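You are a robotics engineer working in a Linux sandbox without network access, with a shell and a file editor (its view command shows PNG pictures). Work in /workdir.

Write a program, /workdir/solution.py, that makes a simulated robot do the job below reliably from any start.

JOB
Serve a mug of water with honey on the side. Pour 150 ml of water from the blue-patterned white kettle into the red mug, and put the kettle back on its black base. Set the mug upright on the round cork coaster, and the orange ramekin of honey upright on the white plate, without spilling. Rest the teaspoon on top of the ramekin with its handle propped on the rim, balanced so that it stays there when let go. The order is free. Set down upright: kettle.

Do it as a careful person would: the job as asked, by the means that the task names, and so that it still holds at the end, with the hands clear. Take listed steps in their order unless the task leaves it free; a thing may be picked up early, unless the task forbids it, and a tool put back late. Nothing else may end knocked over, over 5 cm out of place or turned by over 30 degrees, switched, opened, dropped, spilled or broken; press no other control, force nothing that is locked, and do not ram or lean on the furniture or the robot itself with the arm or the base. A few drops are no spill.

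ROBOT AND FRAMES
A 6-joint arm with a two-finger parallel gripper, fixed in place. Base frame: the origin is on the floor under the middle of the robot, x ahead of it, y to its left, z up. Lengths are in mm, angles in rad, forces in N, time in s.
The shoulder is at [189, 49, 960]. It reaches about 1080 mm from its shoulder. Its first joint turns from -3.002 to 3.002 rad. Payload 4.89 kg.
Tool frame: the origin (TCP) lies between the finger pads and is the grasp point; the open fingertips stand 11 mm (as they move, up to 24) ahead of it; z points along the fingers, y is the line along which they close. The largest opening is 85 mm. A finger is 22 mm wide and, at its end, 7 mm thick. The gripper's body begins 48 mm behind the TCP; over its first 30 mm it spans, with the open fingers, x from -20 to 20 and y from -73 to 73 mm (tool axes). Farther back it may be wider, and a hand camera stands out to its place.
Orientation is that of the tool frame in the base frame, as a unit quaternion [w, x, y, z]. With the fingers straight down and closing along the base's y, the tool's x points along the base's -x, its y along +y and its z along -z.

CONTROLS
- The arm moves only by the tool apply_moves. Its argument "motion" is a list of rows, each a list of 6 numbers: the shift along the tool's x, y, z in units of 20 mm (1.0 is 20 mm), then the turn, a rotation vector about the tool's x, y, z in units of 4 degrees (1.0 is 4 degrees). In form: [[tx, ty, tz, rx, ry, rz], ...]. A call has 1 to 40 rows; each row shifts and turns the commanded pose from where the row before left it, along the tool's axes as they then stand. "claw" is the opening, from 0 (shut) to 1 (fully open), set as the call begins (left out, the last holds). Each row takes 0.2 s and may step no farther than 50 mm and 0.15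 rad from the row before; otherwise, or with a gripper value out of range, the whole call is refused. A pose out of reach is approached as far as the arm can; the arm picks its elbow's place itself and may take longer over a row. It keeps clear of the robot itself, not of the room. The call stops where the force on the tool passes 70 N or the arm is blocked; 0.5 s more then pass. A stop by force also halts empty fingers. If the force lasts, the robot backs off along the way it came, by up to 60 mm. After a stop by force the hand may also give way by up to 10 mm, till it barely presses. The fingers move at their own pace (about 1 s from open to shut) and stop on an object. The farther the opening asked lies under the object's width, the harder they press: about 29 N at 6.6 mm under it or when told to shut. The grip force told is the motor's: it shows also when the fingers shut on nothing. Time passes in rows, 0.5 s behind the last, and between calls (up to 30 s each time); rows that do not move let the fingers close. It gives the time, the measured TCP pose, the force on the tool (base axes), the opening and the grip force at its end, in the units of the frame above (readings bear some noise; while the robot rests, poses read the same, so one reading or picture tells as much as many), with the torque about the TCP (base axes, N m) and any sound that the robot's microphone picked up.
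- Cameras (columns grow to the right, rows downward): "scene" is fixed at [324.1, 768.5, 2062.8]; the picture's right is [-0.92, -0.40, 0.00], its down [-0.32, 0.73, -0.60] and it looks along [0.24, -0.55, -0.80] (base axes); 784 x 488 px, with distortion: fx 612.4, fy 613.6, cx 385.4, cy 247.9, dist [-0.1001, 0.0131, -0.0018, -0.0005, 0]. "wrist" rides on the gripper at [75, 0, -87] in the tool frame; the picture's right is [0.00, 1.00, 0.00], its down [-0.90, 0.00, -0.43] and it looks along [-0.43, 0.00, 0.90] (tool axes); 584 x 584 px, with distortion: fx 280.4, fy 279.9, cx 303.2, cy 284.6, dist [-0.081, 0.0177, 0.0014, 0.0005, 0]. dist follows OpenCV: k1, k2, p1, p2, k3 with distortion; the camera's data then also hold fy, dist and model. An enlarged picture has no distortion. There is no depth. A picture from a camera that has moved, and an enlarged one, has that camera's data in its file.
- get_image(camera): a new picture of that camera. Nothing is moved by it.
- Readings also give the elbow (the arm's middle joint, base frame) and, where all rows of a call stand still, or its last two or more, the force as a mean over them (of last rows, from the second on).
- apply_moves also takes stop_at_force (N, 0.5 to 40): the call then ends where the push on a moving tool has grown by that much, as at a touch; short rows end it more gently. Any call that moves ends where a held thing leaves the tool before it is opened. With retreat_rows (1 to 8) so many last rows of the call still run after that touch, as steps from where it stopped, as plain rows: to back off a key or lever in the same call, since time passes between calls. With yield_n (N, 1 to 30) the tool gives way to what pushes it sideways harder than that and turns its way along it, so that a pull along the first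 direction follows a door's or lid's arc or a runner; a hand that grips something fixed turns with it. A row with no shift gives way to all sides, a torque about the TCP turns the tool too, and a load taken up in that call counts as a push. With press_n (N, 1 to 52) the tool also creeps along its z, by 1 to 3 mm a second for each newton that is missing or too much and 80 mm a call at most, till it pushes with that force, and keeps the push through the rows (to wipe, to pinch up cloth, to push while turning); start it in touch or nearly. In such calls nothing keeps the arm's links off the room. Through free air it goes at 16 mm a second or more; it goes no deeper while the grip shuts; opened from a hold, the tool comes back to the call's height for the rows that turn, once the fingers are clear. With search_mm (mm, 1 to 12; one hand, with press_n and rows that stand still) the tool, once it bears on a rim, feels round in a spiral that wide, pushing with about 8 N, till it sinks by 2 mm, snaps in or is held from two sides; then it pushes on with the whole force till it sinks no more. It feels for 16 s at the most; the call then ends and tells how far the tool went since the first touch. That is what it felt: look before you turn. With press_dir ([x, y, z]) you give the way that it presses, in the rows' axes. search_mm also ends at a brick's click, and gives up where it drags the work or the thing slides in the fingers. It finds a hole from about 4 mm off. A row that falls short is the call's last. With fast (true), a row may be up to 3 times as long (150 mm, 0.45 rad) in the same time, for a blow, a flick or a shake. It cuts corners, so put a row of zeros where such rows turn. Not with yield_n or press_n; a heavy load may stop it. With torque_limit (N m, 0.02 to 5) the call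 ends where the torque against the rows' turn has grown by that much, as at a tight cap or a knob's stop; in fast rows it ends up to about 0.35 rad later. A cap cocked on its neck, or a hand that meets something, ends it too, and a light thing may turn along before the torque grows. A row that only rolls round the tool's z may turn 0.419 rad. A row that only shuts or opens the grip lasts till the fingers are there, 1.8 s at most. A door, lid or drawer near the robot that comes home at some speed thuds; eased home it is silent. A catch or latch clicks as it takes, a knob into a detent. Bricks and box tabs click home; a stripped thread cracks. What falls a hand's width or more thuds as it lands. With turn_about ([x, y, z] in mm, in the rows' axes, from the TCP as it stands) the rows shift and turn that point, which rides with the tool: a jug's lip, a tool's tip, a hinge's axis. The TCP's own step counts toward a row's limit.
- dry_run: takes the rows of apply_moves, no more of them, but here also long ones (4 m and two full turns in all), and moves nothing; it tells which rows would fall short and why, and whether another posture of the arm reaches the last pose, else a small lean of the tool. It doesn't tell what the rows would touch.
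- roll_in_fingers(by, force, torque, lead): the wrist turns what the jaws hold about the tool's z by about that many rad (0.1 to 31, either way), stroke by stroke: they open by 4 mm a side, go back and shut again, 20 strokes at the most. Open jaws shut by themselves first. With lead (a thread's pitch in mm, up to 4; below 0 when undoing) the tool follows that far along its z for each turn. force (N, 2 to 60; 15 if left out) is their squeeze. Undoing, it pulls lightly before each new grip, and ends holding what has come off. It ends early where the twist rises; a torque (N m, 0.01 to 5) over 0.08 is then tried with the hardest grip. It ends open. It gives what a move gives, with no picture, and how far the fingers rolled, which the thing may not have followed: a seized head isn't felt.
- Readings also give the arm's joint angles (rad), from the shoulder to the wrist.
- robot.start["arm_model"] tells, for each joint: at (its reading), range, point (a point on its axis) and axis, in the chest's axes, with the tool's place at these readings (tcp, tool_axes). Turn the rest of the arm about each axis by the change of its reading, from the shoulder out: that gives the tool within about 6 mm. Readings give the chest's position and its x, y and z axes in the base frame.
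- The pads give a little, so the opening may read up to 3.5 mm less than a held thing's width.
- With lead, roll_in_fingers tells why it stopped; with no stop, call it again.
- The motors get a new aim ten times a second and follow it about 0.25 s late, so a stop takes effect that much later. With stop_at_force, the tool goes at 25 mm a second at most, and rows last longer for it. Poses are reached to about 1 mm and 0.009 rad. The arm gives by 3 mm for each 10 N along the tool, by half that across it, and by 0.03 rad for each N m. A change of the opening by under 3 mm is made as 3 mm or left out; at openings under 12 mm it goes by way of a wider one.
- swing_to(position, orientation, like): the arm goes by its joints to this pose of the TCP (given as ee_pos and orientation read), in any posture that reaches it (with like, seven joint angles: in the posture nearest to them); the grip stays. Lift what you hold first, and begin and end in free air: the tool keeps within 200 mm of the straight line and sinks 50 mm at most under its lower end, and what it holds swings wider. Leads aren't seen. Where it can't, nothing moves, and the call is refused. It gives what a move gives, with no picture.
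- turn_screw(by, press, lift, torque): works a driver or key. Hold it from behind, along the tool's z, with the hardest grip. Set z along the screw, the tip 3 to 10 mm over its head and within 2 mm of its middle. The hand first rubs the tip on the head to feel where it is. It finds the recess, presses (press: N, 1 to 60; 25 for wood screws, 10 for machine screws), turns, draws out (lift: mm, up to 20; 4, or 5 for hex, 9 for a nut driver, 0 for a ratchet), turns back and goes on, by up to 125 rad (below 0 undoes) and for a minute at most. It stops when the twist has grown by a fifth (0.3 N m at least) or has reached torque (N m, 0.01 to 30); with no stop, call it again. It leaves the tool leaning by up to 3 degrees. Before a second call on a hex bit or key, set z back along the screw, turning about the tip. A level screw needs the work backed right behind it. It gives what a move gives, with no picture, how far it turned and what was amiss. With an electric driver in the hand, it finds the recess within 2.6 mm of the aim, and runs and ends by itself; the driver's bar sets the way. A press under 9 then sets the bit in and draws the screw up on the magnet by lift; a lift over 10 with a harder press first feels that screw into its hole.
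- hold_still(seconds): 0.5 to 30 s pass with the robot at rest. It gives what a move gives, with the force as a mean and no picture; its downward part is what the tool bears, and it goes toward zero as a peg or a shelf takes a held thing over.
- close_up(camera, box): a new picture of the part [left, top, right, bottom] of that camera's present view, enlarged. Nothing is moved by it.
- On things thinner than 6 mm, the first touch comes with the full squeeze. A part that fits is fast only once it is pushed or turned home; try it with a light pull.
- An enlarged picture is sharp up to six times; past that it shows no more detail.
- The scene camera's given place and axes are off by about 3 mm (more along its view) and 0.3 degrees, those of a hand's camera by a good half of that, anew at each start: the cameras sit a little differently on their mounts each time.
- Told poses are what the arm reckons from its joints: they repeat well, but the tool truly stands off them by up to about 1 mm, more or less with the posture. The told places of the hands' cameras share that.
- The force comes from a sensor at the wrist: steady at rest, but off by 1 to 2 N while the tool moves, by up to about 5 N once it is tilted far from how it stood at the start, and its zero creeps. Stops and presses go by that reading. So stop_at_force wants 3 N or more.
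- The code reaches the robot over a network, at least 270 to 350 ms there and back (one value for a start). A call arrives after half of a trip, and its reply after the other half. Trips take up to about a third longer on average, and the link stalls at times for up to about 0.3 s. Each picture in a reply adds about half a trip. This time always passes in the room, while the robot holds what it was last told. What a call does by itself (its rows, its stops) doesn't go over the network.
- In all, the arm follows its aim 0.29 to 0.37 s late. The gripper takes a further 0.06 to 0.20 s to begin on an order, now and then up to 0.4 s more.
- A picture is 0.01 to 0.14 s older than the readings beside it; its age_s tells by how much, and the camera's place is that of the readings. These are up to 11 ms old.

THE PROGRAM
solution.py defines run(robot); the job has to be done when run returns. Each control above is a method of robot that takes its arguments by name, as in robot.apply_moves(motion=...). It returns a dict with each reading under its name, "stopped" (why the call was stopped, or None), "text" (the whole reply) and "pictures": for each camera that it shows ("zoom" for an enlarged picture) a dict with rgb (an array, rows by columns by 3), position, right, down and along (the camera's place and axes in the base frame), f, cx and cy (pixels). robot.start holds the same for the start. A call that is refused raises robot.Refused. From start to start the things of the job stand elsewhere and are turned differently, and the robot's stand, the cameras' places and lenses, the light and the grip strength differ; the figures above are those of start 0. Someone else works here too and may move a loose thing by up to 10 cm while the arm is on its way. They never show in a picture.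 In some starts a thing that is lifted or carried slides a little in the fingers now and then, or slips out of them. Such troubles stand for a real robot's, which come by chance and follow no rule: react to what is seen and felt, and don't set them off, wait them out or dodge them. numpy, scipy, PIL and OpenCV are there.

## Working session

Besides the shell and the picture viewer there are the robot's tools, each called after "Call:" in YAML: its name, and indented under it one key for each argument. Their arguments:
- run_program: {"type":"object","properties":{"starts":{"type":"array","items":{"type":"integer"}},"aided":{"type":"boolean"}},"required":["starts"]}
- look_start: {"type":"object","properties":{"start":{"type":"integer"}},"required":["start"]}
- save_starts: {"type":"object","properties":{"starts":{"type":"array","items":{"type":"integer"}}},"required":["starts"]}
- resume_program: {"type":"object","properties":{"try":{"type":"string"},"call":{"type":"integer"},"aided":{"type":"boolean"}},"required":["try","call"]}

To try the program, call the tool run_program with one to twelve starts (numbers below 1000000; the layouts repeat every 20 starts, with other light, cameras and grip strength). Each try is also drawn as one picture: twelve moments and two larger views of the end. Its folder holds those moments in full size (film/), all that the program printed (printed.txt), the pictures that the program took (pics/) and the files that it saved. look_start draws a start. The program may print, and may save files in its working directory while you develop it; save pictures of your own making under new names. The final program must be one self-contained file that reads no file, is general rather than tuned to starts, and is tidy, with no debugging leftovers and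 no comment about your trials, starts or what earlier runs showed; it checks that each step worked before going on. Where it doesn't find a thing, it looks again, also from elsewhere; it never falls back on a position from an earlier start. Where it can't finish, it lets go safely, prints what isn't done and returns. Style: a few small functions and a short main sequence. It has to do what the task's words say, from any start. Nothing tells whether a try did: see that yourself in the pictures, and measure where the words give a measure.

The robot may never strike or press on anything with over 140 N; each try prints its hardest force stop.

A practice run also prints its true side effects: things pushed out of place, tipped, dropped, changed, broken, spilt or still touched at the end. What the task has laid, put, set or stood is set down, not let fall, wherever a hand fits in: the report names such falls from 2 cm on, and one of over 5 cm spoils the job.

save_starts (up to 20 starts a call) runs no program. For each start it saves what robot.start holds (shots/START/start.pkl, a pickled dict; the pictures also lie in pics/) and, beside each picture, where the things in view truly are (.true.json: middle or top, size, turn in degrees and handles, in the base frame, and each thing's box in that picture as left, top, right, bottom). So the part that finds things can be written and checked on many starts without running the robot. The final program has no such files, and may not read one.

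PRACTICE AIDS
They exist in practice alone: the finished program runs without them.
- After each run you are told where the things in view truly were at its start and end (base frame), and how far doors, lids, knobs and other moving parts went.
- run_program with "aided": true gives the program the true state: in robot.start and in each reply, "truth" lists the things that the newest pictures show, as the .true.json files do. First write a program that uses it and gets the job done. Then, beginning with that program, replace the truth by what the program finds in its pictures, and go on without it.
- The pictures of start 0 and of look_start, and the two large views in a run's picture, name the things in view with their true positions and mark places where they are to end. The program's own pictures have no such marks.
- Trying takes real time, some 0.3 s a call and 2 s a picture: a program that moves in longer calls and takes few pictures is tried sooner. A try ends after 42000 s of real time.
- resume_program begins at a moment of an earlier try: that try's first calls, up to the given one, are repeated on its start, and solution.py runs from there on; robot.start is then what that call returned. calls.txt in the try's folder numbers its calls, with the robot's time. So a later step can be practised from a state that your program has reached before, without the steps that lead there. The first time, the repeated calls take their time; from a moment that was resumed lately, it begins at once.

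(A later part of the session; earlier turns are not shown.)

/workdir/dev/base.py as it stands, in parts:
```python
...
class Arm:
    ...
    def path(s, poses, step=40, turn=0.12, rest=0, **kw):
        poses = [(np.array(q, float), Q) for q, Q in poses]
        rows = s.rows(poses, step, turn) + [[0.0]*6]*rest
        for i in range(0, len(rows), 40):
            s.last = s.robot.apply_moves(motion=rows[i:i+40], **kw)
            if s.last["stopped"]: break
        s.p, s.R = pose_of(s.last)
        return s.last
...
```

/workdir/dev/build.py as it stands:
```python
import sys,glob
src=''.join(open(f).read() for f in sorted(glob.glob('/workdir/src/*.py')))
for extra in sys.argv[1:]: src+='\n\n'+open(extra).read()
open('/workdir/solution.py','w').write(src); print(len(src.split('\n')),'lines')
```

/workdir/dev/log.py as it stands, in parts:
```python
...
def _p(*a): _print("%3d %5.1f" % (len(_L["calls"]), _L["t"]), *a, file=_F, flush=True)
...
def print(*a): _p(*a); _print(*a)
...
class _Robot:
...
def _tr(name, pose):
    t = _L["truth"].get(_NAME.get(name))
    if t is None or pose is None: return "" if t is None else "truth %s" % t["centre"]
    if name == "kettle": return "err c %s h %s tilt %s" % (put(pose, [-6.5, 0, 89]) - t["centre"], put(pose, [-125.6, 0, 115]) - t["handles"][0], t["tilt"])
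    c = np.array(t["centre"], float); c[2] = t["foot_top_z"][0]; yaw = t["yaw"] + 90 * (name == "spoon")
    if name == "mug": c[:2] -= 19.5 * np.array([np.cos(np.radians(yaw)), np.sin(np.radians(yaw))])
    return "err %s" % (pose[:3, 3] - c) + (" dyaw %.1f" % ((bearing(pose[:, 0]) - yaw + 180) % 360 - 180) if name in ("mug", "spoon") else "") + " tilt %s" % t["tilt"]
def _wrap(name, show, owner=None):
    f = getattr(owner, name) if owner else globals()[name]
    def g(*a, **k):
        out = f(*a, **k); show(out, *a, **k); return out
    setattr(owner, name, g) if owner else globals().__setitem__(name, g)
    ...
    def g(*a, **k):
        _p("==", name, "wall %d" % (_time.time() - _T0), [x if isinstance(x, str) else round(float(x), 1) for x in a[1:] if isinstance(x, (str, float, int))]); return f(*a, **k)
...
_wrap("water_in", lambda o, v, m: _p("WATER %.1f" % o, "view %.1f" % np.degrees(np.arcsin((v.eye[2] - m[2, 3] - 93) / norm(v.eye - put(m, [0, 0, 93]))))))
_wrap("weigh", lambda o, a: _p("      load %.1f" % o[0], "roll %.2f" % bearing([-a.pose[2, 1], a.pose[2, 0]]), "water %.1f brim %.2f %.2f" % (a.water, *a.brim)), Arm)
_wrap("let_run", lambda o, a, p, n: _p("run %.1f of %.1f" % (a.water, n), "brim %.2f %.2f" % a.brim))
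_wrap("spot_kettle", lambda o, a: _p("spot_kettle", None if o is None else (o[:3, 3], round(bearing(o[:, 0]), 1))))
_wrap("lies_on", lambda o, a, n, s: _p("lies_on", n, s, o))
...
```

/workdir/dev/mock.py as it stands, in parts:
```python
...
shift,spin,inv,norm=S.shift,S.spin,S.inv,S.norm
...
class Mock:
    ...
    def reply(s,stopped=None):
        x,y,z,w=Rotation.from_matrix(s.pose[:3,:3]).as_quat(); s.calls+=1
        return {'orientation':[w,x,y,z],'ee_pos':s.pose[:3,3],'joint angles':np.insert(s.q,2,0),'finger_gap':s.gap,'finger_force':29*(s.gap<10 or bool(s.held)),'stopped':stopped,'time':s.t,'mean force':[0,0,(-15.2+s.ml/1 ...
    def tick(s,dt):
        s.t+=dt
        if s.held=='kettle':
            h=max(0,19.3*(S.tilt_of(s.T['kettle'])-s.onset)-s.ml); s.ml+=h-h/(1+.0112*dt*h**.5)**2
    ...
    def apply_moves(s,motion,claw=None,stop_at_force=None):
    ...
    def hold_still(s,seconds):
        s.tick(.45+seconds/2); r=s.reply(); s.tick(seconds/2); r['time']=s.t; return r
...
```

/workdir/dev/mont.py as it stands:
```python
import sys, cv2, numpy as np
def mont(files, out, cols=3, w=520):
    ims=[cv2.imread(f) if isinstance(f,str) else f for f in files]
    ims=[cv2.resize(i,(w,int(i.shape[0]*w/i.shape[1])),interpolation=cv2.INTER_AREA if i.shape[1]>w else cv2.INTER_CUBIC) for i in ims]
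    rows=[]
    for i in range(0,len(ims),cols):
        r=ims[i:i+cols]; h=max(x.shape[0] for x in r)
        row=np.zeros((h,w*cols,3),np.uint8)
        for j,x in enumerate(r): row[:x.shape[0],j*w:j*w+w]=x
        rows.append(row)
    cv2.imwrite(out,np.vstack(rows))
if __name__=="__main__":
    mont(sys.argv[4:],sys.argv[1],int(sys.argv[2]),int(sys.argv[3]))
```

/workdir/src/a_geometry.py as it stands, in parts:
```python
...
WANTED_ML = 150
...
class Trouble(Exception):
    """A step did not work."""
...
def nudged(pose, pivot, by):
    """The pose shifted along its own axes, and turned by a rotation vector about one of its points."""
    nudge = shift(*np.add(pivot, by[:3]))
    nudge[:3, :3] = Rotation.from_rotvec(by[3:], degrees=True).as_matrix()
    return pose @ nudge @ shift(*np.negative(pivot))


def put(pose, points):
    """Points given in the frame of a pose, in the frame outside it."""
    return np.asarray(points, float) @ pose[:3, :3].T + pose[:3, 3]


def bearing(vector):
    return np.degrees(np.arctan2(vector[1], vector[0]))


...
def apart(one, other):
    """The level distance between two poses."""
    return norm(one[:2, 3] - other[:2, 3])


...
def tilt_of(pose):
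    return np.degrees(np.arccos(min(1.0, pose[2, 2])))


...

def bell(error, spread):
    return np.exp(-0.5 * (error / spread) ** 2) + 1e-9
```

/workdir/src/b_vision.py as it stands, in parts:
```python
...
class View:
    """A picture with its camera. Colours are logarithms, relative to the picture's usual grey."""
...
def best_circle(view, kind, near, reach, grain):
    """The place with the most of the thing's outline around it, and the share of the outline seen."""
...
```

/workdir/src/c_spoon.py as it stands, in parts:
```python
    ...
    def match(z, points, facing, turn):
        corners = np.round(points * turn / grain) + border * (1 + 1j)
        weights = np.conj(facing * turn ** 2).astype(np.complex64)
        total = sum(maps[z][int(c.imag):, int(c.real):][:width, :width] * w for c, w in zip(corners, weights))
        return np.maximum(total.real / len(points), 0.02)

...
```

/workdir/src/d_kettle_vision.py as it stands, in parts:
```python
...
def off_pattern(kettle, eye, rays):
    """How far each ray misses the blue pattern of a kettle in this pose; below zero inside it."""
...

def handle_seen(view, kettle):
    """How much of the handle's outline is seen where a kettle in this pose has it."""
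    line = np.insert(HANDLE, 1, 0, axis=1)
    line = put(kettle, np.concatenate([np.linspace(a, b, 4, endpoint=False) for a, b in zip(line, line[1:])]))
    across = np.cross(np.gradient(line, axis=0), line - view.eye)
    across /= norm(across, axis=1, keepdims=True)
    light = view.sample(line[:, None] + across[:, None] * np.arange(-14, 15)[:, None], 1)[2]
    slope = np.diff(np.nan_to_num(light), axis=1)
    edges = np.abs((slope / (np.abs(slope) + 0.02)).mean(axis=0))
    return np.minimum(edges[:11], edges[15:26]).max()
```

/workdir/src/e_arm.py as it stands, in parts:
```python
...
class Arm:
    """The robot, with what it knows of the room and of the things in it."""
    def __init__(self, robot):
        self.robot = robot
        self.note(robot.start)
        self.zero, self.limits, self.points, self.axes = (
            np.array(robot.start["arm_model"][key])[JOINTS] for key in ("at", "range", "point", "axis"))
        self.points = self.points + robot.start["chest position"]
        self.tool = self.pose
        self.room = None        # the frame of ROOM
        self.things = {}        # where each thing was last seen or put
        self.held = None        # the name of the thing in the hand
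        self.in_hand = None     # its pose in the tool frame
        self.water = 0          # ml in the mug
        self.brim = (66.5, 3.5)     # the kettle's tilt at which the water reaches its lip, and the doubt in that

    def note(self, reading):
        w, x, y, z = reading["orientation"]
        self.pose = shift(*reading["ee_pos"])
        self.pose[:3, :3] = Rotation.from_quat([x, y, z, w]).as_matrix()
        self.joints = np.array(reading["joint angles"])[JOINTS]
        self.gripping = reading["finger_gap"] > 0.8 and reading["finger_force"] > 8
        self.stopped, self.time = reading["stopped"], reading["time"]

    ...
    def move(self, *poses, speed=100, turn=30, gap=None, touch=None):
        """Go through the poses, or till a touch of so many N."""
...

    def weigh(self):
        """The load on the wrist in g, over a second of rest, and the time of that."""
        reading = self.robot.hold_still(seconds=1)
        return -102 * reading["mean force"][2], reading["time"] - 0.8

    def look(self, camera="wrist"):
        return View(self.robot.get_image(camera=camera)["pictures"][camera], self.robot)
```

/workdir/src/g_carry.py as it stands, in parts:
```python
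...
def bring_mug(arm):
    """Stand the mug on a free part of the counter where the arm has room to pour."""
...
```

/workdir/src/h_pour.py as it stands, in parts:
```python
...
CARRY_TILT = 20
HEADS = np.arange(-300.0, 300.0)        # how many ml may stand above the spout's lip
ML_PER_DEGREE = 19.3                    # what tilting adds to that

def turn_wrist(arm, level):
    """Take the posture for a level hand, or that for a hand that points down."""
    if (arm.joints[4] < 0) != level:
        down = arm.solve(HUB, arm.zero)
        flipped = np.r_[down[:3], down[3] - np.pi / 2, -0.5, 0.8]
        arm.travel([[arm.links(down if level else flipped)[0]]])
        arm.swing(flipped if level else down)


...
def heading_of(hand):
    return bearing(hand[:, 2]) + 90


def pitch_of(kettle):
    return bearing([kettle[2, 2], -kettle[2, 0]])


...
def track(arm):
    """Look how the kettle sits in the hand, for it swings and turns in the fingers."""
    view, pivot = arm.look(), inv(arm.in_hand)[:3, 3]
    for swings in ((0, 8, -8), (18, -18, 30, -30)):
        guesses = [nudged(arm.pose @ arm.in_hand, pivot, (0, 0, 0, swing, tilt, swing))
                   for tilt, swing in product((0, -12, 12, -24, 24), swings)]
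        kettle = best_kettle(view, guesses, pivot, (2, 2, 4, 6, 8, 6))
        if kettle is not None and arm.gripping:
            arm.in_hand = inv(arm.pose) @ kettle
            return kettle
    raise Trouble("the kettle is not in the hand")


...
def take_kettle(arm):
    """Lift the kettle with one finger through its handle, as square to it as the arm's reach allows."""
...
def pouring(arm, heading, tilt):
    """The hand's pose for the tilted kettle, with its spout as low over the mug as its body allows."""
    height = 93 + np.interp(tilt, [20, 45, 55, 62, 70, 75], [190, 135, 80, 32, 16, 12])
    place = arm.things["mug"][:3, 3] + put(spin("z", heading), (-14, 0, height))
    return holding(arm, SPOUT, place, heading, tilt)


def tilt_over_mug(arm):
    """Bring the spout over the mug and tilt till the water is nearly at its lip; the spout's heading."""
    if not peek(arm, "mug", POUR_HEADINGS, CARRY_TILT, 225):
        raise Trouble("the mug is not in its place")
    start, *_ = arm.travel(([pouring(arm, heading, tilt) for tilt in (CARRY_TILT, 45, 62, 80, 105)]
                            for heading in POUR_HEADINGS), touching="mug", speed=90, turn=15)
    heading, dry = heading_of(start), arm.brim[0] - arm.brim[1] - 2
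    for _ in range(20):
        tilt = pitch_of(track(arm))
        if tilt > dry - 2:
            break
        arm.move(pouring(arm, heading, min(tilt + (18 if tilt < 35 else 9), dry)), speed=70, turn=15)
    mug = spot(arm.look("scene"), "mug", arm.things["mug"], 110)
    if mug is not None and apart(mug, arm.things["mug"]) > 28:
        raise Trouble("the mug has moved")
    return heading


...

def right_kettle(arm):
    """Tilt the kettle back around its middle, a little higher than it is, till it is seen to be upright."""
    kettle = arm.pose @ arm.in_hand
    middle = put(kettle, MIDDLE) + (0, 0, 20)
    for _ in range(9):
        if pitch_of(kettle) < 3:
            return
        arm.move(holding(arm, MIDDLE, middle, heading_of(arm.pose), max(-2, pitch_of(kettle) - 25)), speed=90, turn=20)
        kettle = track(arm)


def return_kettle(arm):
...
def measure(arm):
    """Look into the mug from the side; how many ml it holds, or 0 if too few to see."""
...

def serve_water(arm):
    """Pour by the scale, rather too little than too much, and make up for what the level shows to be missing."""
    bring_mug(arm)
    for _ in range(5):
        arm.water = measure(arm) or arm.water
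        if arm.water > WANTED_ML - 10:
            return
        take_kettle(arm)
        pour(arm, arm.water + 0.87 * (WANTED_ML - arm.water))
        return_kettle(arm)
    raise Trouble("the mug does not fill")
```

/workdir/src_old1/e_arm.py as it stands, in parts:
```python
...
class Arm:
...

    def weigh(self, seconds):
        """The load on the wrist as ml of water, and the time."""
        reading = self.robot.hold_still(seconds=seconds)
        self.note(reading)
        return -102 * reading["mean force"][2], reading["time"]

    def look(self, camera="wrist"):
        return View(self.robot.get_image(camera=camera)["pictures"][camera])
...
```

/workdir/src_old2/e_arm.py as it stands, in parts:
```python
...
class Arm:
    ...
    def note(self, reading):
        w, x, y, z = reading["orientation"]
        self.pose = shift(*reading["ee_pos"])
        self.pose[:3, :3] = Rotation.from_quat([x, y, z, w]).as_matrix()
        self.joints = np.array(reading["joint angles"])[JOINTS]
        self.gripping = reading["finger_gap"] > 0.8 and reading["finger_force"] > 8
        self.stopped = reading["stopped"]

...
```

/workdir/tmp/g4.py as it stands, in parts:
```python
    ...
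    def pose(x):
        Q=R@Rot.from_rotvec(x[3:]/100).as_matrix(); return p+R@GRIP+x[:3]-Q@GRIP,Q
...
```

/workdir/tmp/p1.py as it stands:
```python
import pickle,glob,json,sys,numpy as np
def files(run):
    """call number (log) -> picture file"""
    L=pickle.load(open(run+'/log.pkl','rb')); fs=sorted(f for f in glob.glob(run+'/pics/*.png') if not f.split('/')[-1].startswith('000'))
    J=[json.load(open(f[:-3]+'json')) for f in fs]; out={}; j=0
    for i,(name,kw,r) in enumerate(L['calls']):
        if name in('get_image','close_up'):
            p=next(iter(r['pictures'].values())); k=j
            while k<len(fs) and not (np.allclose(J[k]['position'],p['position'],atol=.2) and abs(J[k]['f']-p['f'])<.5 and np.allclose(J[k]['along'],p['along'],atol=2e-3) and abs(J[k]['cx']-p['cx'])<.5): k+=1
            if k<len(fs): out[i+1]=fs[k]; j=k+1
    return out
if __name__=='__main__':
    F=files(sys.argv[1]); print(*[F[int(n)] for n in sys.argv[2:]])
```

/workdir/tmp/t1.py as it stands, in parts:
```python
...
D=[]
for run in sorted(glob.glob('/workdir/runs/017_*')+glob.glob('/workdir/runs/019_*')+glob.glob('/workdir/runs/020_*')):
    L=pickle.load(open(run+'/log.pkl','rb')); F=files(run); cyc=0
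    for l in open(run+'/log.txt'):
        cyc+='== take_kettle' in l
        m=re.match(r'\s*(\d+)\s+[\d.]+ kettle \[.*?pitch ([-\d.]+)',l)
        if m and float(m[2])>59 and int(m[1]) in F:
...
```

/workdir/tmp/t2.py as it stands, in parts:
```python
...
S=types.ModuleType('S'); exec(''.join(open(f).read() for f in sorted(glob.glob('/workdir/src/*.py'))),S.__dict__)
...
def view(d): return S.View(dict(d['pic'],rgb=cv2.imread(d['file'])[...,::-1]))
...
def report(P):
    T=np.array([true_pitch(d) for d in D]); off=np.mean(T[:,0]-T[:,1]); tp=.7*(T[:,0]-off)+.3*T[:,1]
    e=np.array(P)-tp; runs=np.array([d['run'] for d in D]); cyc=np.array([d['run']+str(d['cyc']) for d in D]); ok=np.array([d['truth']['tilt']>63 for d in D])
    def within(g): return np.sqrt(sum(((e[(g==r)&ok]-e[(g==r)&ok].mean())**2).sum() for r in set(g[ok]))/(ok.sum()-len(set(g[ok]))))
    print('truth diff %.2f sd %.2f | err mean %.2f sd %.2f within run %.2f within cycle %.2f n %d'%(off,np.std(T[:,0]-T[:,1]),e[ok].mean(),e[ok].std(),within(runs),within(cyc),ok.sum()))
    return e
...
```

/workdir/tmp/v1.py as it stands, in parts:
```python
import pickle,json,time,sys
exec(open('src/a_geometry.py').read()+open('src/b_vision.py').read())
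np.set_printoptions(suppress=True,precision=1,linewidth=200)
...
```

View /workdir/tmp/b.png

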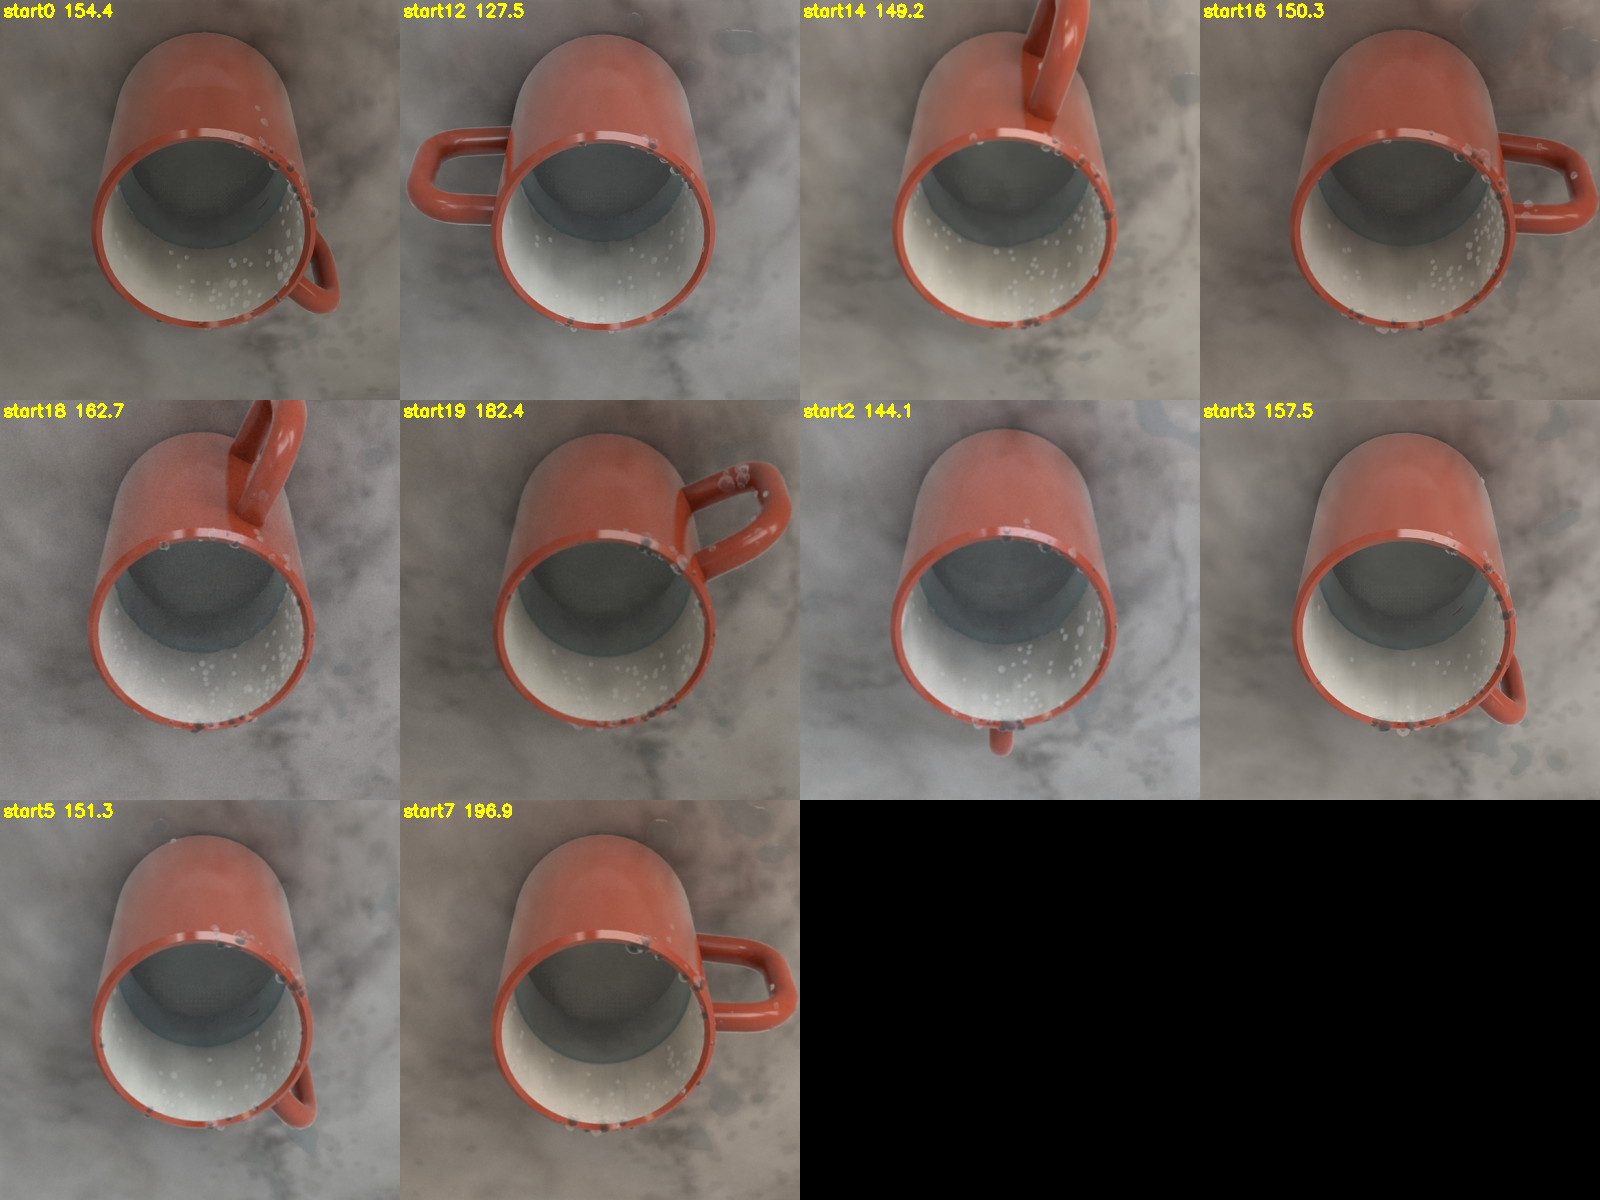

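View /workdir/tmp/a.png

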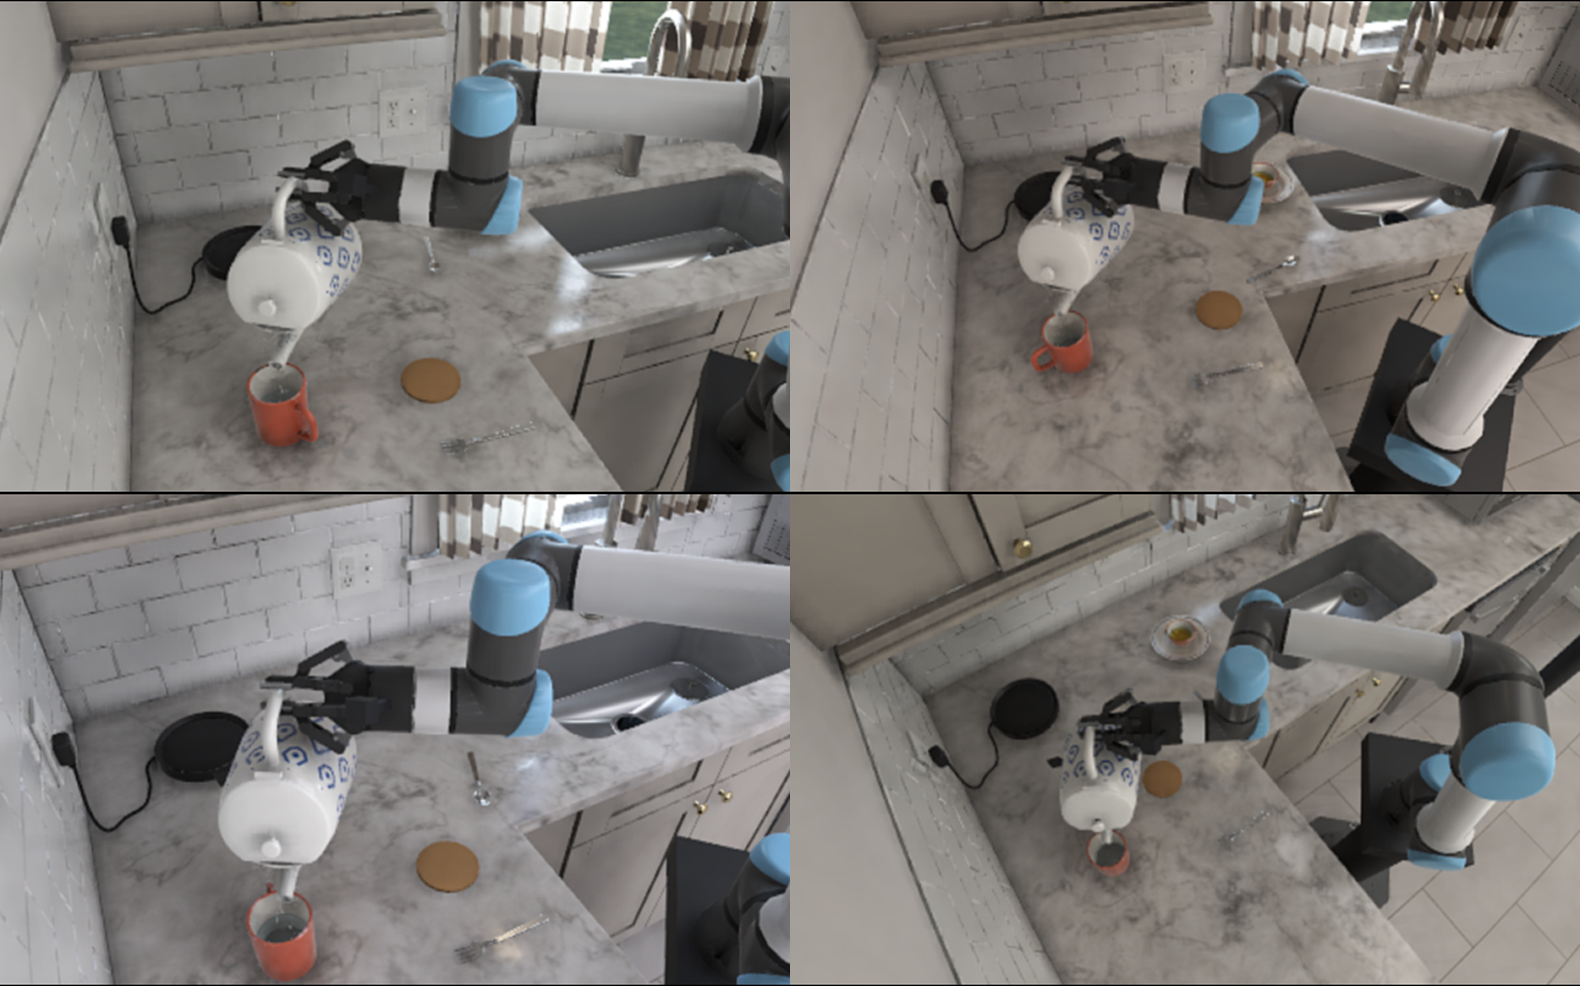

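```bash
cd /workdir && cp -r src src_old3 && python3 - <<'E'
import re
def sub(path,a,b):
    s=open(path).read(); assert s.count(a)==1,(path,a,s.count(a)); open(path,'w').write(s.replace(a,b))
def cut(path,a,b,new):
    s=open(path).read(); i=s.index(a); j=s.index(b,i); open(path,'w').write(s[:i]+new+s[j:])
sub('src/d_kettle_vision.py','''def handle_seen(''','''def sharpened(view, kettle, pivot):
    """The kettle's pose to a tenth of a degree, from the edges of its pattern in a close view."""
    rg, gb, light = np.moveaxis(cv2.GaussianBlur(view.colour, (0, 0), 0.7), -1, 0)
    level = rg + gb + 0.35
    slope = np.dstack(np.gradient(level)[::-1])
    steep = norm(slope, axis=2)
    by_pale = cv2.dilate(((level > 0.2) & (light > -0.9)).astype(np.uint8), np.ones((5, 5))) > 0
    edge = (np.abs(level) < steep / 2) & (steep > 0.08) & by_pale & (light > -1.6)
    rays = view.rays(np.argwhere(edge)[:, ::-1] - slope[edge] * (level[edge] / steep[edge] ** 2)[:, None])
    rays = rays[np.abs(off_pattern(kettle, view.eye, rays)) < 2]

    def misfit(x):
        return np.r_[off_pattern(nudged(kettle, pivot, x[:6]), view.eye, rays) + x[6], x / 30]

    x = np.zeros(7)     # the nudge, and how much wider the blur makes the lines
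    for scale in (0.6, 0.25):
        x = least_squares(misfit, x, loss="cauchy", f_scale=scale, ftol=1e-5).x
    return nudged(kettle, pivot, x[:6])


def handle_seen(''')
sub('src/h_pour.py','''            arm.in_hand = inv(arm.pose) @ kettle
            return kettle''','''            kettle = sharpened(view, kettle, pivot)
            arm.in_hand = inv(arm.pose) @ kettle
            return kettle''')
cut('src/h_pour.py','HEADS = np','\n\ndef turn_wrist','ML_PER_DEGREE = 21.6    # what tilting lets out, once the water is at the spout\'s lip\n')
sub('src/h_pour.py','(-14, 0, height)','(-17, 0, height)')
cut('src/h_pour.py','    heading, dry = heading_of(start)','def right_kettle','''    heading, dry = heading_of(start), arm.brim - 3
    for _ in range(20):
        tilt = pitch_of(track(arm))
        if tilt > dry - 2:
            break
        arm.move(pouring(arm, heading, min(tilt + (18 if tilt < 35 else 9), dry)), speed=70, turn=15)
    mug, seen = best_circle(arm.look("scene"), "mug", arm.things["mug"][:3, 3], 110, 1.5)
    if seen > 0.5 and apart(mug, arm.things["mug"]) > 28:
        raise Trouble("the mug has moved")
    return heading


def pour(arm, water):
    """Tilt on by what is missing in the mug; or, if no water is seen in it, till the kettle is felt to lose some.

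    The scale's zero jumps with every move, so only the loss of weight at rest is of use.
    """
    heading, lost = tilt_over_mug(arm), 0
    aim = arm.brim + (WANTED_ML - water) / ML_PER_DEGREE if water else 100
    for _ in range(12):
        arm.move(pouring(arm, heading, min(arm.brim + 3.2, aim)), speed=70, turn=15)
        load = arm.weigh(0.5)
        tilt = pitch_of(track(arm))
        lost = max(0, lost + load - arm.weigh(1))
        arm.brim = max(arm.brim, tilt)
        if tilt > aim - 0.2 or (lost > 14 and not water):
            break
    arm.weigh(5)
    arm.brim = pitch_of(track(arm))


''')
cut('src/h_pour.py','def serve_water','    raise Trouble("the mug does not fill")','''def serve_water(arm):
    """Pour a little, look at the level in the mug, and make up for what is missing."""
    bring_mug(arm)
    for _ in range(6):
        water = measure(arm)
        if water > WANTED_ML - 10:
            return
        take_kettle(arm)
        pour(arm, water)
        return_kettle(arm)
''')
cut('src/e_arm.py','        self.water = 0','\n    def note','        self.brim = 65          # the kettle\'s tilt up to which no water runs out\n')
sub('src/e_arm.py','self.stopped, self.time = reading["stopped"], reading["time"]','self.stopped = reading["stopped"]')
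cut('src/e_arm.py','    def weigh','    def look','''    def weigh(self, seconds):
        """Rest for a while; the mean load on the wrist in g."""
        reading = self.robot.hold_still(seconds=seconds)
        self.note(reading)
        return -102 * reading["mean force"][2]

''')
sub('src/a_geometry.py','''

def bell(error, spread):
    return np.exp(-0.5 * (error / spread) ** 2) + 1e-9
''','')
cut('dev/log.py','_wrap("weigh"','_wrap("spot_kettle"','''_wrap("weigh", lambda o, a, s: _p("      load %.1f" % o, "roll %.2f" % bearing([-a.pose[2, 1], a.pose[2, 0]])), Arm)
_wrap("sharpened", lambda o, v, k, p: _p("sharp pitch %.2f side %.1f" % (pitch_of(o), np.degrees(np.arcsin(o[2, 1]))), _tr("kettle", o)))
_wrap("pour", lambda o, a, w: _p("BRIM %.2f" % a.brim))
''')
E
cat > tmp/t4.py <<'E'
from t2 import *
import re,time
from p1 import files
P=[S.pitch_of(S.sharpened(view(d),d['pose']@d['after'],inv(d['after'])[:3,3])) for d in D]; report(P)
E=[]
for run in sorted(glob.glob('/workdir/runs/019_*')+glob.glob('/workdir/runs/020_*')):
    L=pickle.load(open(run+'/log.pkl','rb')); F=files(run)
    for l in open(run+'/log.txt'):
        m=re.match(r'\s*(\d+)\s+[\d.]+ kettle \[',l)
        if not m or int(m[1]) not in F: continue
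        n=int(m[1]); st=L['states'][n-1]
        if st['held']!='kettle' or not st['gripping']: continue
        r=L['calls'][n-1][2]; t=r['truth']; t=t['things'] if isinstance(t,dict) else t; t=[x for x in t if 'ceramic' in x['name']][0]
        a=L['states'][n]['in_hand']; k=st['pose']@a; v=S.View(dict(r['pictures']['wrist'],rgb=cv2.imread(F[n])[...,::-1])); k2=S.sharpened(v,k,inv(a)[:3,3])
        E.append([S.pitch_of(k)]+[x for q in (k,k2) for x in (*(S.put(q,[-6.5,0,89])-t['centre']),*(S.put(q,[-125.6,0,115])-t['handles'][0]))]+[norm(S.put(k,S.SPOUT)-S.put(k2,S.SPOUT))])
E=np.array(E)
for lo,hi in ((-9,10),(10,40),(40,60),(60,90)):
    m=(E[:,0]>lo)&(E[:,0]<=hi); print(lo,hi,m.sum(),'\n old',E[m,1:7].mean(0),E[m,1:7].std(0),abs(E[m,1:7]).max(0),'\n new',E[m,7:13].mean(0),E[m,7:13].std(0),abs(E[m,7:13]).max(0),'spout moved max',E[m,13].max())
E
cd tmp && python3 t4.py; cat ../dev/mock.py
```

```text
truth diff 0.13 sd 0.34 | err mean 0.16 sd 0.26 within run 0.21 within cycle 0.21 n 118
-9 10 178 
 old [ 0.76  0.13  0.21  0.82 -0.71  0.55] [2.02 1.82 1.92 1.85 1.58 1.83] [5.73 6.47 5.29 4.99 4.53 4.22] 
 new [-0.2   0.54  0.45  1.   -1.04  0.74] [2.01 1.85 2.   2.04 1.69 1.87] [5.3  7.63 5.48 5.28 3.9  5.39] spout moved max 26.463488986953877
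10 40 145 
 old [0.42 0.94 0.   1.25 0.38 0.69] [1.83 1.56 1.91 1.78 1.4  1.93] [4.39 5.34 4.28 4.67 3.61 4.68] 
 new [-0.26  0.87  0.41  1.4   0.34  0.7 ] [1.91 1.46 2.07 1.8  1.65 1.92] [5.58 5.74 5.31 5.16 4.45 3.85] spout moved max 17.011629349204565
40 60 155 
 old [ 0.24  0.94 -0.3   1.07  0.98  0.76] [1.95 1.48 1.66 1.98 1.03 1.75] [5.08 4.74 3.54 4.94 3.88 4.12] 
 new [-0.01  1.34 -0.47  1.45  1.    0.32] [1.82 0.97 1.64 1.9  1.07 1.62] [5.51 3.92 3.48 5.04 3.62 3.46] spout moved max 10.846671887694779
60 90 67 
 old [ 0.18  1.48 -0.82  1.06  1.75  0.21] [2.71 1.69 1.27 2.02 1.26 1.27] [5.63 4.17 2.99 4.81 4.02 3.16] 
 new [-0.16  1.44 -0.99  1.31  1.75  0.  ] [2.11 1.14 1.19 2.12 1.34 1.22] [4.8  3.52 3.37 4.86 4.25 2.41] spout moved max 9.606053003927256
"""Kinematic stand-in for the robot, with perfect sight, to test the planner and the logic."""
import sys,pickle,time,glob,types
sys.path.insert(0,'/workdir/tmp')
from lay import layout
S=types.ModuleType('S'); exec(''.join(open(f).read() for f in sorted(glob.glob('/workdir/src/*.py'))),S.__dict__)
S2=types.ModuleType('S2'); exec(''.join(open(f).read() for f in sorted(glob.glob('/workdir/src/*.py'))).replace('joints[2] > 0.3','joints[2] > 0.05'),S2.__dict__)
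import numpy as np
from scipy.spatial.transform import Rotation
np.set_printoptions(suppress=True,precision=1,linewidth=200)
shift,spin,inv,norm=S.shift,S.spin,S.inv,S.norm
class Refused(Exception): pass
class Mock:
    Refused=Refused
    def __init__(s,i,moves=None):
        s.start=pickle.load(open(f'/workdir/shots/{i}/start.pkl','rb')); s.k=S2.Arm(s); s.least=(9,''); s.pose=s.k.pose; s.q=s.k.joints
        s.T={k:shift(*c)@spin('z',y) for k,(c,y) in layout(i).items()}; s.T['base']=S.raised(s.T['kettle'],-16)
        for k,d in (moves or {}).items(): s.T[k]=shift(*d,0)@s.T[k]
        s.t=0; s.gap=85; s.held=None; s.ml=0; s.pics=0; s.calls=0; s.onset=63+i%7
    def reply(s,stopped=None):
        x,y,z,w=Rotation.from_matrix(s.pose[:3,:3]).as_quat(); s.calls+=1
        return {'orientation':[w,x,y,z],'ee_pos':s.pose[:3,3],'joint angles':np.insert(s.q,2,0),'finger_gap':s.gap,'finger_force':29*(s.gap<10 or bool(s.held)),'stopped':stopped,'time':s.t,'mean force':[0,0,(-15.2+s.ml/102)*(s.held=='kettle')]}
    def tick(s,dt):
        s.t+=dt
        if s.held=='kettle':
            h=max(0,19.3*(S.tilt_of(s.T['kettle'])-s.onset)-s.ml); s.ml+=h-h/(1+.0112*dt*h**.5)**2
    def floor(s,n):
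        z=915
        for k,r in (('coaster',48),('plate',50),('base',20),('ramekin',30)):
            if k!=n and S.apart(s.T[k],s.T[n])<r and (k!='ramekin' or n=='spoon'): z=max(z,s.T[k][2,3]+S.SEAT[k])
        return z
    def apply_moves(s,motion,claw=None,stop_at_force=None):
        assert len(motion)<=40
        if claw is not None:
            s.gap=claw*85
            if claw>0: s.held=None; s.T['kettle']=S.standing(s.T['kettle'])
            else:
                n=min(('mug','ramekin','spoon','kettle'),key=lambda n:abs(norm((inv(s.T[n])@s.pose)[:3,3])-{'mug':97,'ramekin':66,'spoon':30,'kettle':168}[n]))
                s.phi=0; s.held=n; s.inh=inv(s.pose)@s.T[n]; s.gap=35 if n=='kettle' else 4
        s.tick(.3)
        for r in motion:
            assert norm(r[:3])*20<=50 and np.radians(norm(r[3:])*4)<=.15
            d=shift(*np.array(r[:3])*20); d[:3,:3]=Rotation.from_rotvec(np.array(r[3:])*4,degrees=True).as_matrix()
            s.pose=s.pose@d; q=s.k.solve(s.pose,s.q)
            if q is None: print('   MOCK: near a limit',s.q,s.pose[:3,3]); return s.reply('limit')
            s.q=q; s.least=min(s.least,(round(float(q[2]),2),sys._getframe(2).f_code.co_name)); s.tick(max(.2,norm(r[:3])*20/25) if stop_at_force else .2)
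            if s.held: s.T[s.held]=s.pose@s.inh
            if s.held=='kettle' and s.phi==0 and 936<s.T['kettle'][2,3]<960:
                d=S.heading_of(s.pose)-3-S.bearing(s.T['kettle'][:,0]); c=s.pose[:3,3]; s.T['kettle']=shift(*c)@spin('z',d)@shift(*-c)@s.T['kettle']; s.inh=inv(s.pose)@s.T['kettle']
            if s.held=='kettle' and 'slip' in sys.argv:
                roll=S.tilt_of(s.T['kettle']); s.phi=getattr(s,'phi',0)
                lo=np.interp(roll,[35,55,68],[0,14,29]); hi=np.interp(roll,[0,30,62],[-3,14,29]); want=s.phi+.5*(np.clip(s.phi,min(lo,hi),max(lo,hi))-s.phi)
                s.inh=spin('z',want-s.phi)@s.inh; s.phi=want
            if stop_at_force and ((s.held and s.T[s.held][2,3]<s.floor(s.held)) or s.pose[2,3]<938.5): s.tick(.5); return s.reply('touch')
        s.tick(.5); return s.reply()
    def swing_to(s,position,orientation,like):
        s.q=np.array(like)[S.JOINTS]; s.pose=s.k.links(s.q)[0]; s.tick(3.5); return s.reply()
    def hold_still(s,seconds):
        s.tick(.45+seconds/2); r=s.reply(); s.tick(seconds/2); r['time']=s.t; return r
def go(i,moves=None,verbose=False):
    m=Mock(i,moves); log=[]
    def look(arm,*a,**k): m.pics+=1; m.tick(.4); return types.SimpleNamespace(enlarged=lambda *a:None)
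    S.Arm.look=look
    S.scene_guess=lambda v,n: shift(*m.T[n][:2,3]+[9,-8],915)
    def spot(v,n,near,reach):
        if np.abs((m.T[n]-near)[:2,3]).max()>reach: return None
        return shift(*m.T[n][:2,3],near[2,3])@spin('z',S.bearing(m.T[n][:,0]) if n in('mug','spoon') else 0)
    S.spot=spot; S.spot_kettle=lambda arm:m.T['kettle']; S.best_kettle=lambda v,g,*a:m.T['kettle']; S.water_in=lambda v,p:m.ml
    def travel(arm,options,touching=None,**k):
        options=list(options); t0=time.time(); risks={}
        def risk(a,route,then,t): r=RISK(a,route,then,t); risks[id(route[-1]),len(route),round(route[0][2,3])]=r; return r
        S.Arm.risk=risk; mv=[]
        def move(a,*p,**kw): mv.append(p); S.Arm.move=MOVE; return MOVE(a,*p,**kw)
        S.Arm.move=move
        try: out=TRAVEL(arm,options,touching,**k)
        finally: S.Arm.move=MOVE
        p=mv[0]; rank=[j for j,o in enumerate(options) if o[0] is out[0]][0]; r=risks[id(p[-1]),len(p),round(p[0][2,3])]
        f=sys._getframe(1); who=f.f_code.co_name+':'+str(f.f_locals.get('name',arm.held))
        log.append((who,rank,len(p),r,time.time()-t0))
        if verbose: print('  %6.1f %-22s rank %d route %d (z %.0f) risk %.1f  to %s  q %s  %.1fs'%(m.t,who,rank,len(p),p[0][2,3],r,out[0][:3,3],np.round(arm.joints,2),time.time()-t0))
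        return out
    S.Arm.travel=travel
    S.run(m)
    print(i,m.least,'time %.0f calls %d pics %d ml %.0f plan %.0fs'%(m.t,m.calls,m.pics,m.ml,sum(l[4] for l in log)),' '.join('%s[r%d,%d,%.0f]'%l[:4] for l in log if l[3]>3 or l[2]>1 or 'kettle:' in l[0] and l[1]))
TRAVEL,RISK,MOVE=S.Arm.travel,S.Arm.risk,S.Arm.move
if __name__=='__main__':
    ids=[int(a) for a in sys.argv[1:] if a.isdigit()]
    for i in ids or range(20): go(i,verbose='v' in sys.argv)
```

```bash
cd /workdir/tmp && cat > t5.py <<'E'
from t2 import *
import re,time,os
from p1 import files
if not os.path.exists('held.pkl'):
  H=[]
  for run in sorted(glob.glob('/workdir/runs/019_*')+glob.glob('/workdir/runs/020_*')):
    L=pickle.load(open(run+'/log.pkl','rb')); F=files(run)
    for l in open(run+'/log.txt'):
        m=re.match(r'\s*(\d+)\s+[\d.]+ kettle \[',l)
        if not m or int(m[1]) not in F: continue
        n=int(m[1]); st=L['states'][n-1]
        if st['held']!='kettle' or not st['gripping']: continue
        r=L['calls'][n-1][2]; t=r['truth']; t=t['things'] if isinstance(t,dict) else t; t=[x for x in t if 'ceramic' in x['name']][0]
        H.append(dict(run=run[14:],n=n,file=F[n],pic=r['pictures']['wrist'],truth=t,pose=st['pose'],after=L['states'][n]['in_hand']))
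  pickle.dump(H,open('held.pkl','wb'))
H=pickle.load(open('held.pkl','rb')); E=[]
for d in H:
    k=d['pose']@d['after']; k2=S.sharpened(view(d),k,inv(d['after'])[:3,3]); t=d['truth']
    e=[S.pitch_of(k)]+[x for q in (k,k2) for x in (S.tilt_of(q)-t['tilt'],(S.bearing(q[:,0])-t['yaw']+90)%180-90)]; E.append(e)
    mv=norm(S.put(k,S.SPOUT)-S.put(k2,S.SPOUT))
    if mv>12: print(d['run'],d['n'],np.array(e),'moved %.0f'%mv,'true tilt',t['tilt'])
E=np.array(E)
for lo,hi in ((-9,10),(10,40),(40,60)):
    m=(E[:,0]>lo)&(E[:,0]<=hi); print(lo,hi,m.sum(),E[m,1:].mean(0),E[m,1:].std(0),abs(E[m,1:]).max(0))
E
python3 t5.py
```

```text
019_start12 56 [ 3.18  1.43 -0.92 -0.31  1.4 ] moved 13 true tilt 2
019_start12 99 [-0.27 -0.47 -0.67  1.35  2.53] moved 16 true tilt 1
019_start16 56 [ 1.25  1.41 -0.95  0.2   1.54] moved 12 true tilt 0
019_start16 114 [ 0.99 -0.   -1.59 -0.39  1.51] moved 14 true tilt 1
019_start2 46 [21.04  1.06  0.38 -1.78 -0.05] moved 13 true tilt 20
019_start2 137 [ 0.49 -0.16 -0.58  5.23  3.25] moved 26 true tilt 1
020_start11 60 [20.61 -3.27  0.53  1.32  1.86] moved 17 true tilt 24
020_start15 122 [ 9.77 -0.22  3.53 -0.13 -0.26] moved 12 true tilt 10
020_start15 129 [13.53  0.72  0.48  1.6  -3.15] moved 13 true tilt 13
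020_start15 131 [ 4.94 -1.06  0.36  0.85 -2.49] moved 12 true tilt 6
020_start6 57 [ 2.16  0.16 -1.58 -0.39  1.45] moved 14 true tilt 2
-9 10 178 [0.05 0.19 0.22 0.93] [0.74 0.87 0.79 0.99] [2.27 3.53 5.23 3.25]
10 40 145 [ 0.2   0.38 -0.04  0.92] [0.77 0.88 0.57 0.84] [3.27 3.27 1.89 3.15]
40 60 155 [ 0.27  0.55 -0.01  1.02] [0.79 1.1  0.45 0.63] [3.16 4.07 1.76 3.43]
```

```bash
cd /workdir && python3 - <<'E'
def sub(path,a,b):
    s=open(path).read(); assert s.count(a)==1,(path,a,s.count(a)); open(path,'w').write(s.replace(a,b))
sub('src/h_pour.py','            kettle = sharpened(view, kettle, pivot)\n','            kettle = sharpened(view, kettle, pivot) if pitch_of(kettle) > 50 else kettle\n')
sub('dev/mock.py',"h=max(0,19.3*(S.tilt_of(s.T['kettle'])-s.onset)-s.ml); s.ml+=h-h/(1+.0112*dt*h**.5)**2","h=max(0,21*(S.tilt_of(s.T['kettle'])-s.onset)-s.ml); s.ml+=h*(1-np.exp(-dt/3.5))")
sub('dev/mock.py',"s.onset=63+i%7","s.onset=65+i%8")
sub('dev/mock.py',"S.water_in=lambda v,p:m.ml","S.water_in=lambda v,p:m.ml*(m.ml>34); S.sharpened=lambda v,k,p:k; S.best_circle=lambda v,n,*a:(m.T[n],1)")
sub('dev/mock.py',"s.tick(.45+seconds/2); r=s.reply(); s.tick(seconds/2)","s.tick(.6+seconds/2); r=s.reply(); s.tick(.25+seconds/2)")
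E
cat > dev/cal.py <<'E'
_C = {"n": 0}
def _scale(arm, what):
    loads = []
    for i in range(16):
        r = arm.robot.apply_moves(motion=[[0, 0, 0.1 * (-1) ** (i + 1), 0, 0, 0]] + [[0] * 6] * 4); loads.append(-102 * r["mean force"][2])
    arm.note(r); _p("SCALE", what, "%.1f sd %.1f" % (np.mean(loads), np.std(loads)))
_pick_up = pick_up
def pick_up(arm, name, bound_for):
    _pick_up(arm, name, bound_for)
    if name == "mug": _scale(arm, "mug")
_grip = Arm.grip
def _grip2(arm, gap):
    if gap == 0 and arm.held == "mug": _scale(arm, "hand")
    _grip(arm, gap)
Arm.grip = _grip2
_serve_water = serve_water
def serve_water(arm):
    global WANTED_ML
    _serve_water(arm)
    if not _C["n"]:
        _C["n"] = 1; WANTED_ML = measure(arm) + 18
        _serve_water(arm)
_bring_mug = bring_mug
def bring_mug(arm):
    if not _C["n"]: _bring_mug(arm)
E
python3 dev/mock.py 0 1 2 3 4 5 6 7 slip 2>&1 | uniq -c | cut -c1-200; python3 dev/build.py dev/log.py dev/cal.py; python3 -c "import solution"; sed -n 100,150p src/h_pour.py
```

```text
      1 Done
      1 0 (0.44, 'move') time 370 calls 150 pics 85 ml 145 plan 1s 
      1 Done
      1 1 (0.33, 'move') time 377 calls 150 pics 85 ml 145 plan 3s look_at:coaster[r16,3,0]
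      1 Done
      1 2 (0.35, 'take_kettle') time 357 calls 140 pics 83 ml 147 plan 3s 
      1 Done
      1 3 (0.37, 'move') time 370 calls 150 pics 85 ml 145 plan 2s 
      1 Done
      1 4 (0.31, 'move') time 375 calls 152 pics 86 ml 149 plan 3s take_kettle:None[r3,1,0] peek:mug[r0,3,0] return_kettle:kettle[r2,1,0] take_kettle:None[r1,1,0]
      1 Done
      1 5 (0.3, 'move') time 373 calls 152 pics 86 ml 148 plan 2s take_kettle:None[r3,1,0] peek:mug[r0,3,0] return_kettle:kettle[r2,1,0] take_kettle:None[r1,1,0]
      1 Done
      1 6 (0.32, 'move') time 370 calls 151 pics 86 ml 146 plan 2s 
      1 Done
      1 7 (0.32, 'move') time 376 calls 152 pics 86 ml 147 plan 3s take_kettle:None[r3,1,0] peek:mug[r0,3,0] return_kettle:kettle[r2,1,0] take_kettle:None[r1,1,0]
1152 lines
        return shift(*(top + ray * height / ray[2] - put(hand, CAMERA))) @ hand

    for _ in range(3):
        before = arm.things[name]
        arm.travel(([hand_for(heading)] for heading in headings), speed=90, turn=15)
        track(arm)
        now = spot(arm.look(), name, before, 130)
        if now is None or apart(now, before) < 10:
            return now is not None
        arm.things[name] = shift(*(now - before)[:3, 3]) @ before
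    return False


def pouring(arm, heading, tilt):
    """The hand's pose for the tilted kettle, with its spout as low over the mug as its body allows."""
    height = 93 + np.interp(tilt, [20, 45, 55, 62, 70, 75], [190, 135, 80, 32, 16, 12])
    place = arm.things["mug"][:3, 3] + put(spin("z", heading), (-17, 0, height))
    return holding(arm, SPOUT, place, heading, tilt)


def tilt_over_mug(arm):
    """Bring the spout over the mug and tilt till the water is nearly at its lip; the spout's heading."""
    if not peek(arm, "mug", POUR_HEADINGS, CARRY_TILT, 225):
        raise Trouble("the mug is not in its place")
    start, *_ = arm.travel(([pouring(arm, heading, tilt) for tilt in (CARRY_TILT, 45, 62, 80, 105)]
                            for heading in POUR_HEADINGS), touching="mug", speed=90, turn=15)
    heading, dry = heading_of(start), arm.brim - 3
    for _ in range(20):
        tilt = pitch_of(track(arm))
        if tilt > dry - 2:
            break
        arm.move(pouring(arm, heading, min(tilt + (18 if tilt < 35 else 9), dry)), speed=70, turn=15)
    mug, seen = best_circle(arm.look("scene"), "mug", arm.things["mug"][:3, 3], 110, 1.5)
    if seen > 0.5 and apart(mug, arm.things["mug"]) > 28:
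        raise Trouble("the mug has moved")
    return heading


def pour(arm, water):
    """Tilt on by what is missing in the mug; or, if no water is seen in it, till the kettle is felt to lose some.

    The scale's zero jumps with every move, so only the loss of weight at rest is of use.
    """
    heading, lost = tilt_over_mug(arm), 0
    aim = arm.brim + (WANTED_ML - water) / ML_PER_DEGREE if water else 100
    for _ in range(12):
        arm.move(pouring(arm, heading, min(arm.brim + 3.2, aim)), speed=70, turn=15)
        load = arm.weigh(0.5)
        tilt = pitch_of(track(arm))
        lost = max(0, lost + load - arm.weigh(1))
        arm.brim = max(arm.brim, tilt)
```

```bash
cd /workdir && cp solution.py tmp/sol_cal.py && cat > solution.py <<'E'
def run(robot):
    for s in (0.5, 0.5, 1, 5):
        r = robot.hold_still(seconds=s); print(s, r["time"], r.get("mean force"), r["stopped"], r["finger_gap"])
E
```

```text
(no output)
```

Call:
run_program:
  starts: [0]
  aided: true

```text
start 0: the program ran to its end; ended at 10 s after 4 calls; force stops 0; side effects: teaspoon lies in ramekin, not on its rim; picture: runs/021_start0/film.png
truly, at the start (base frame, mm): ceramic kettle middle [1028.0, -40.0, 1020.0], turned -143.0 degrees; mug middle [597.0, 351.0, 962.0], turned 81.0 degrees; cork coaster middle [509.0, 55.0, 918.0], turned 27.0 degrees; ramekin middle [555.0, -141.0, 936.0], turned -142.0 degrees; side plate middle [594.0, -349.0, 927.0], turned 59.0 degrees; teaspoon middle [453.0, -101.0, 919.0], turned 147.0 degrees; faucet spout middle [358.0, -722.0, 1248.0], turned to 0.0 degrees (shut -35.0, open 70.0)
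truly, at the end (base frame, mm): ceramic kettle middle [1028.0, -40.0, 1020.0], turned -143.0 degrees; mug middle [597.0, 351.0, 962.0], turned 81.0 degrees; cork coaster middle [509.0, 55.0, 918.0], turned 27.0 degrees; ramekin middle [555.0, -141.0, 936.0], turned -142.0 degrees; side plate middle [594.0, -349.0, 927.0], turned 59.0 degrees; teaspoon middle [453.0, -101.0, 919.0], turned 147.0 degrees; faucet spout middle [358.0, -722.0, 1248.0], turned to 0.0 degrees (shut -35.0, open 70.0)
truly, parts that move: faucet spout turns from -35 (shut) to 70 (open) degrees: 0 at the start, 0 to 0 on the way, 0 at the end
0.5 1.2 [0.0, 0.02, -0.02] None 85.1
0.5 2.5 [0.0, 0.07, 0.0] None 85.1
1 4.3 [0.05, 0.1, -0.01] None 85.1
5 10.1 [0.05, 0.03, -0.05] None 85.1
```

```bash
cd /workdir && cp tmp/sol_cal.py solution.py && wc -l solution.py
```

```text
1151 solution.py
```

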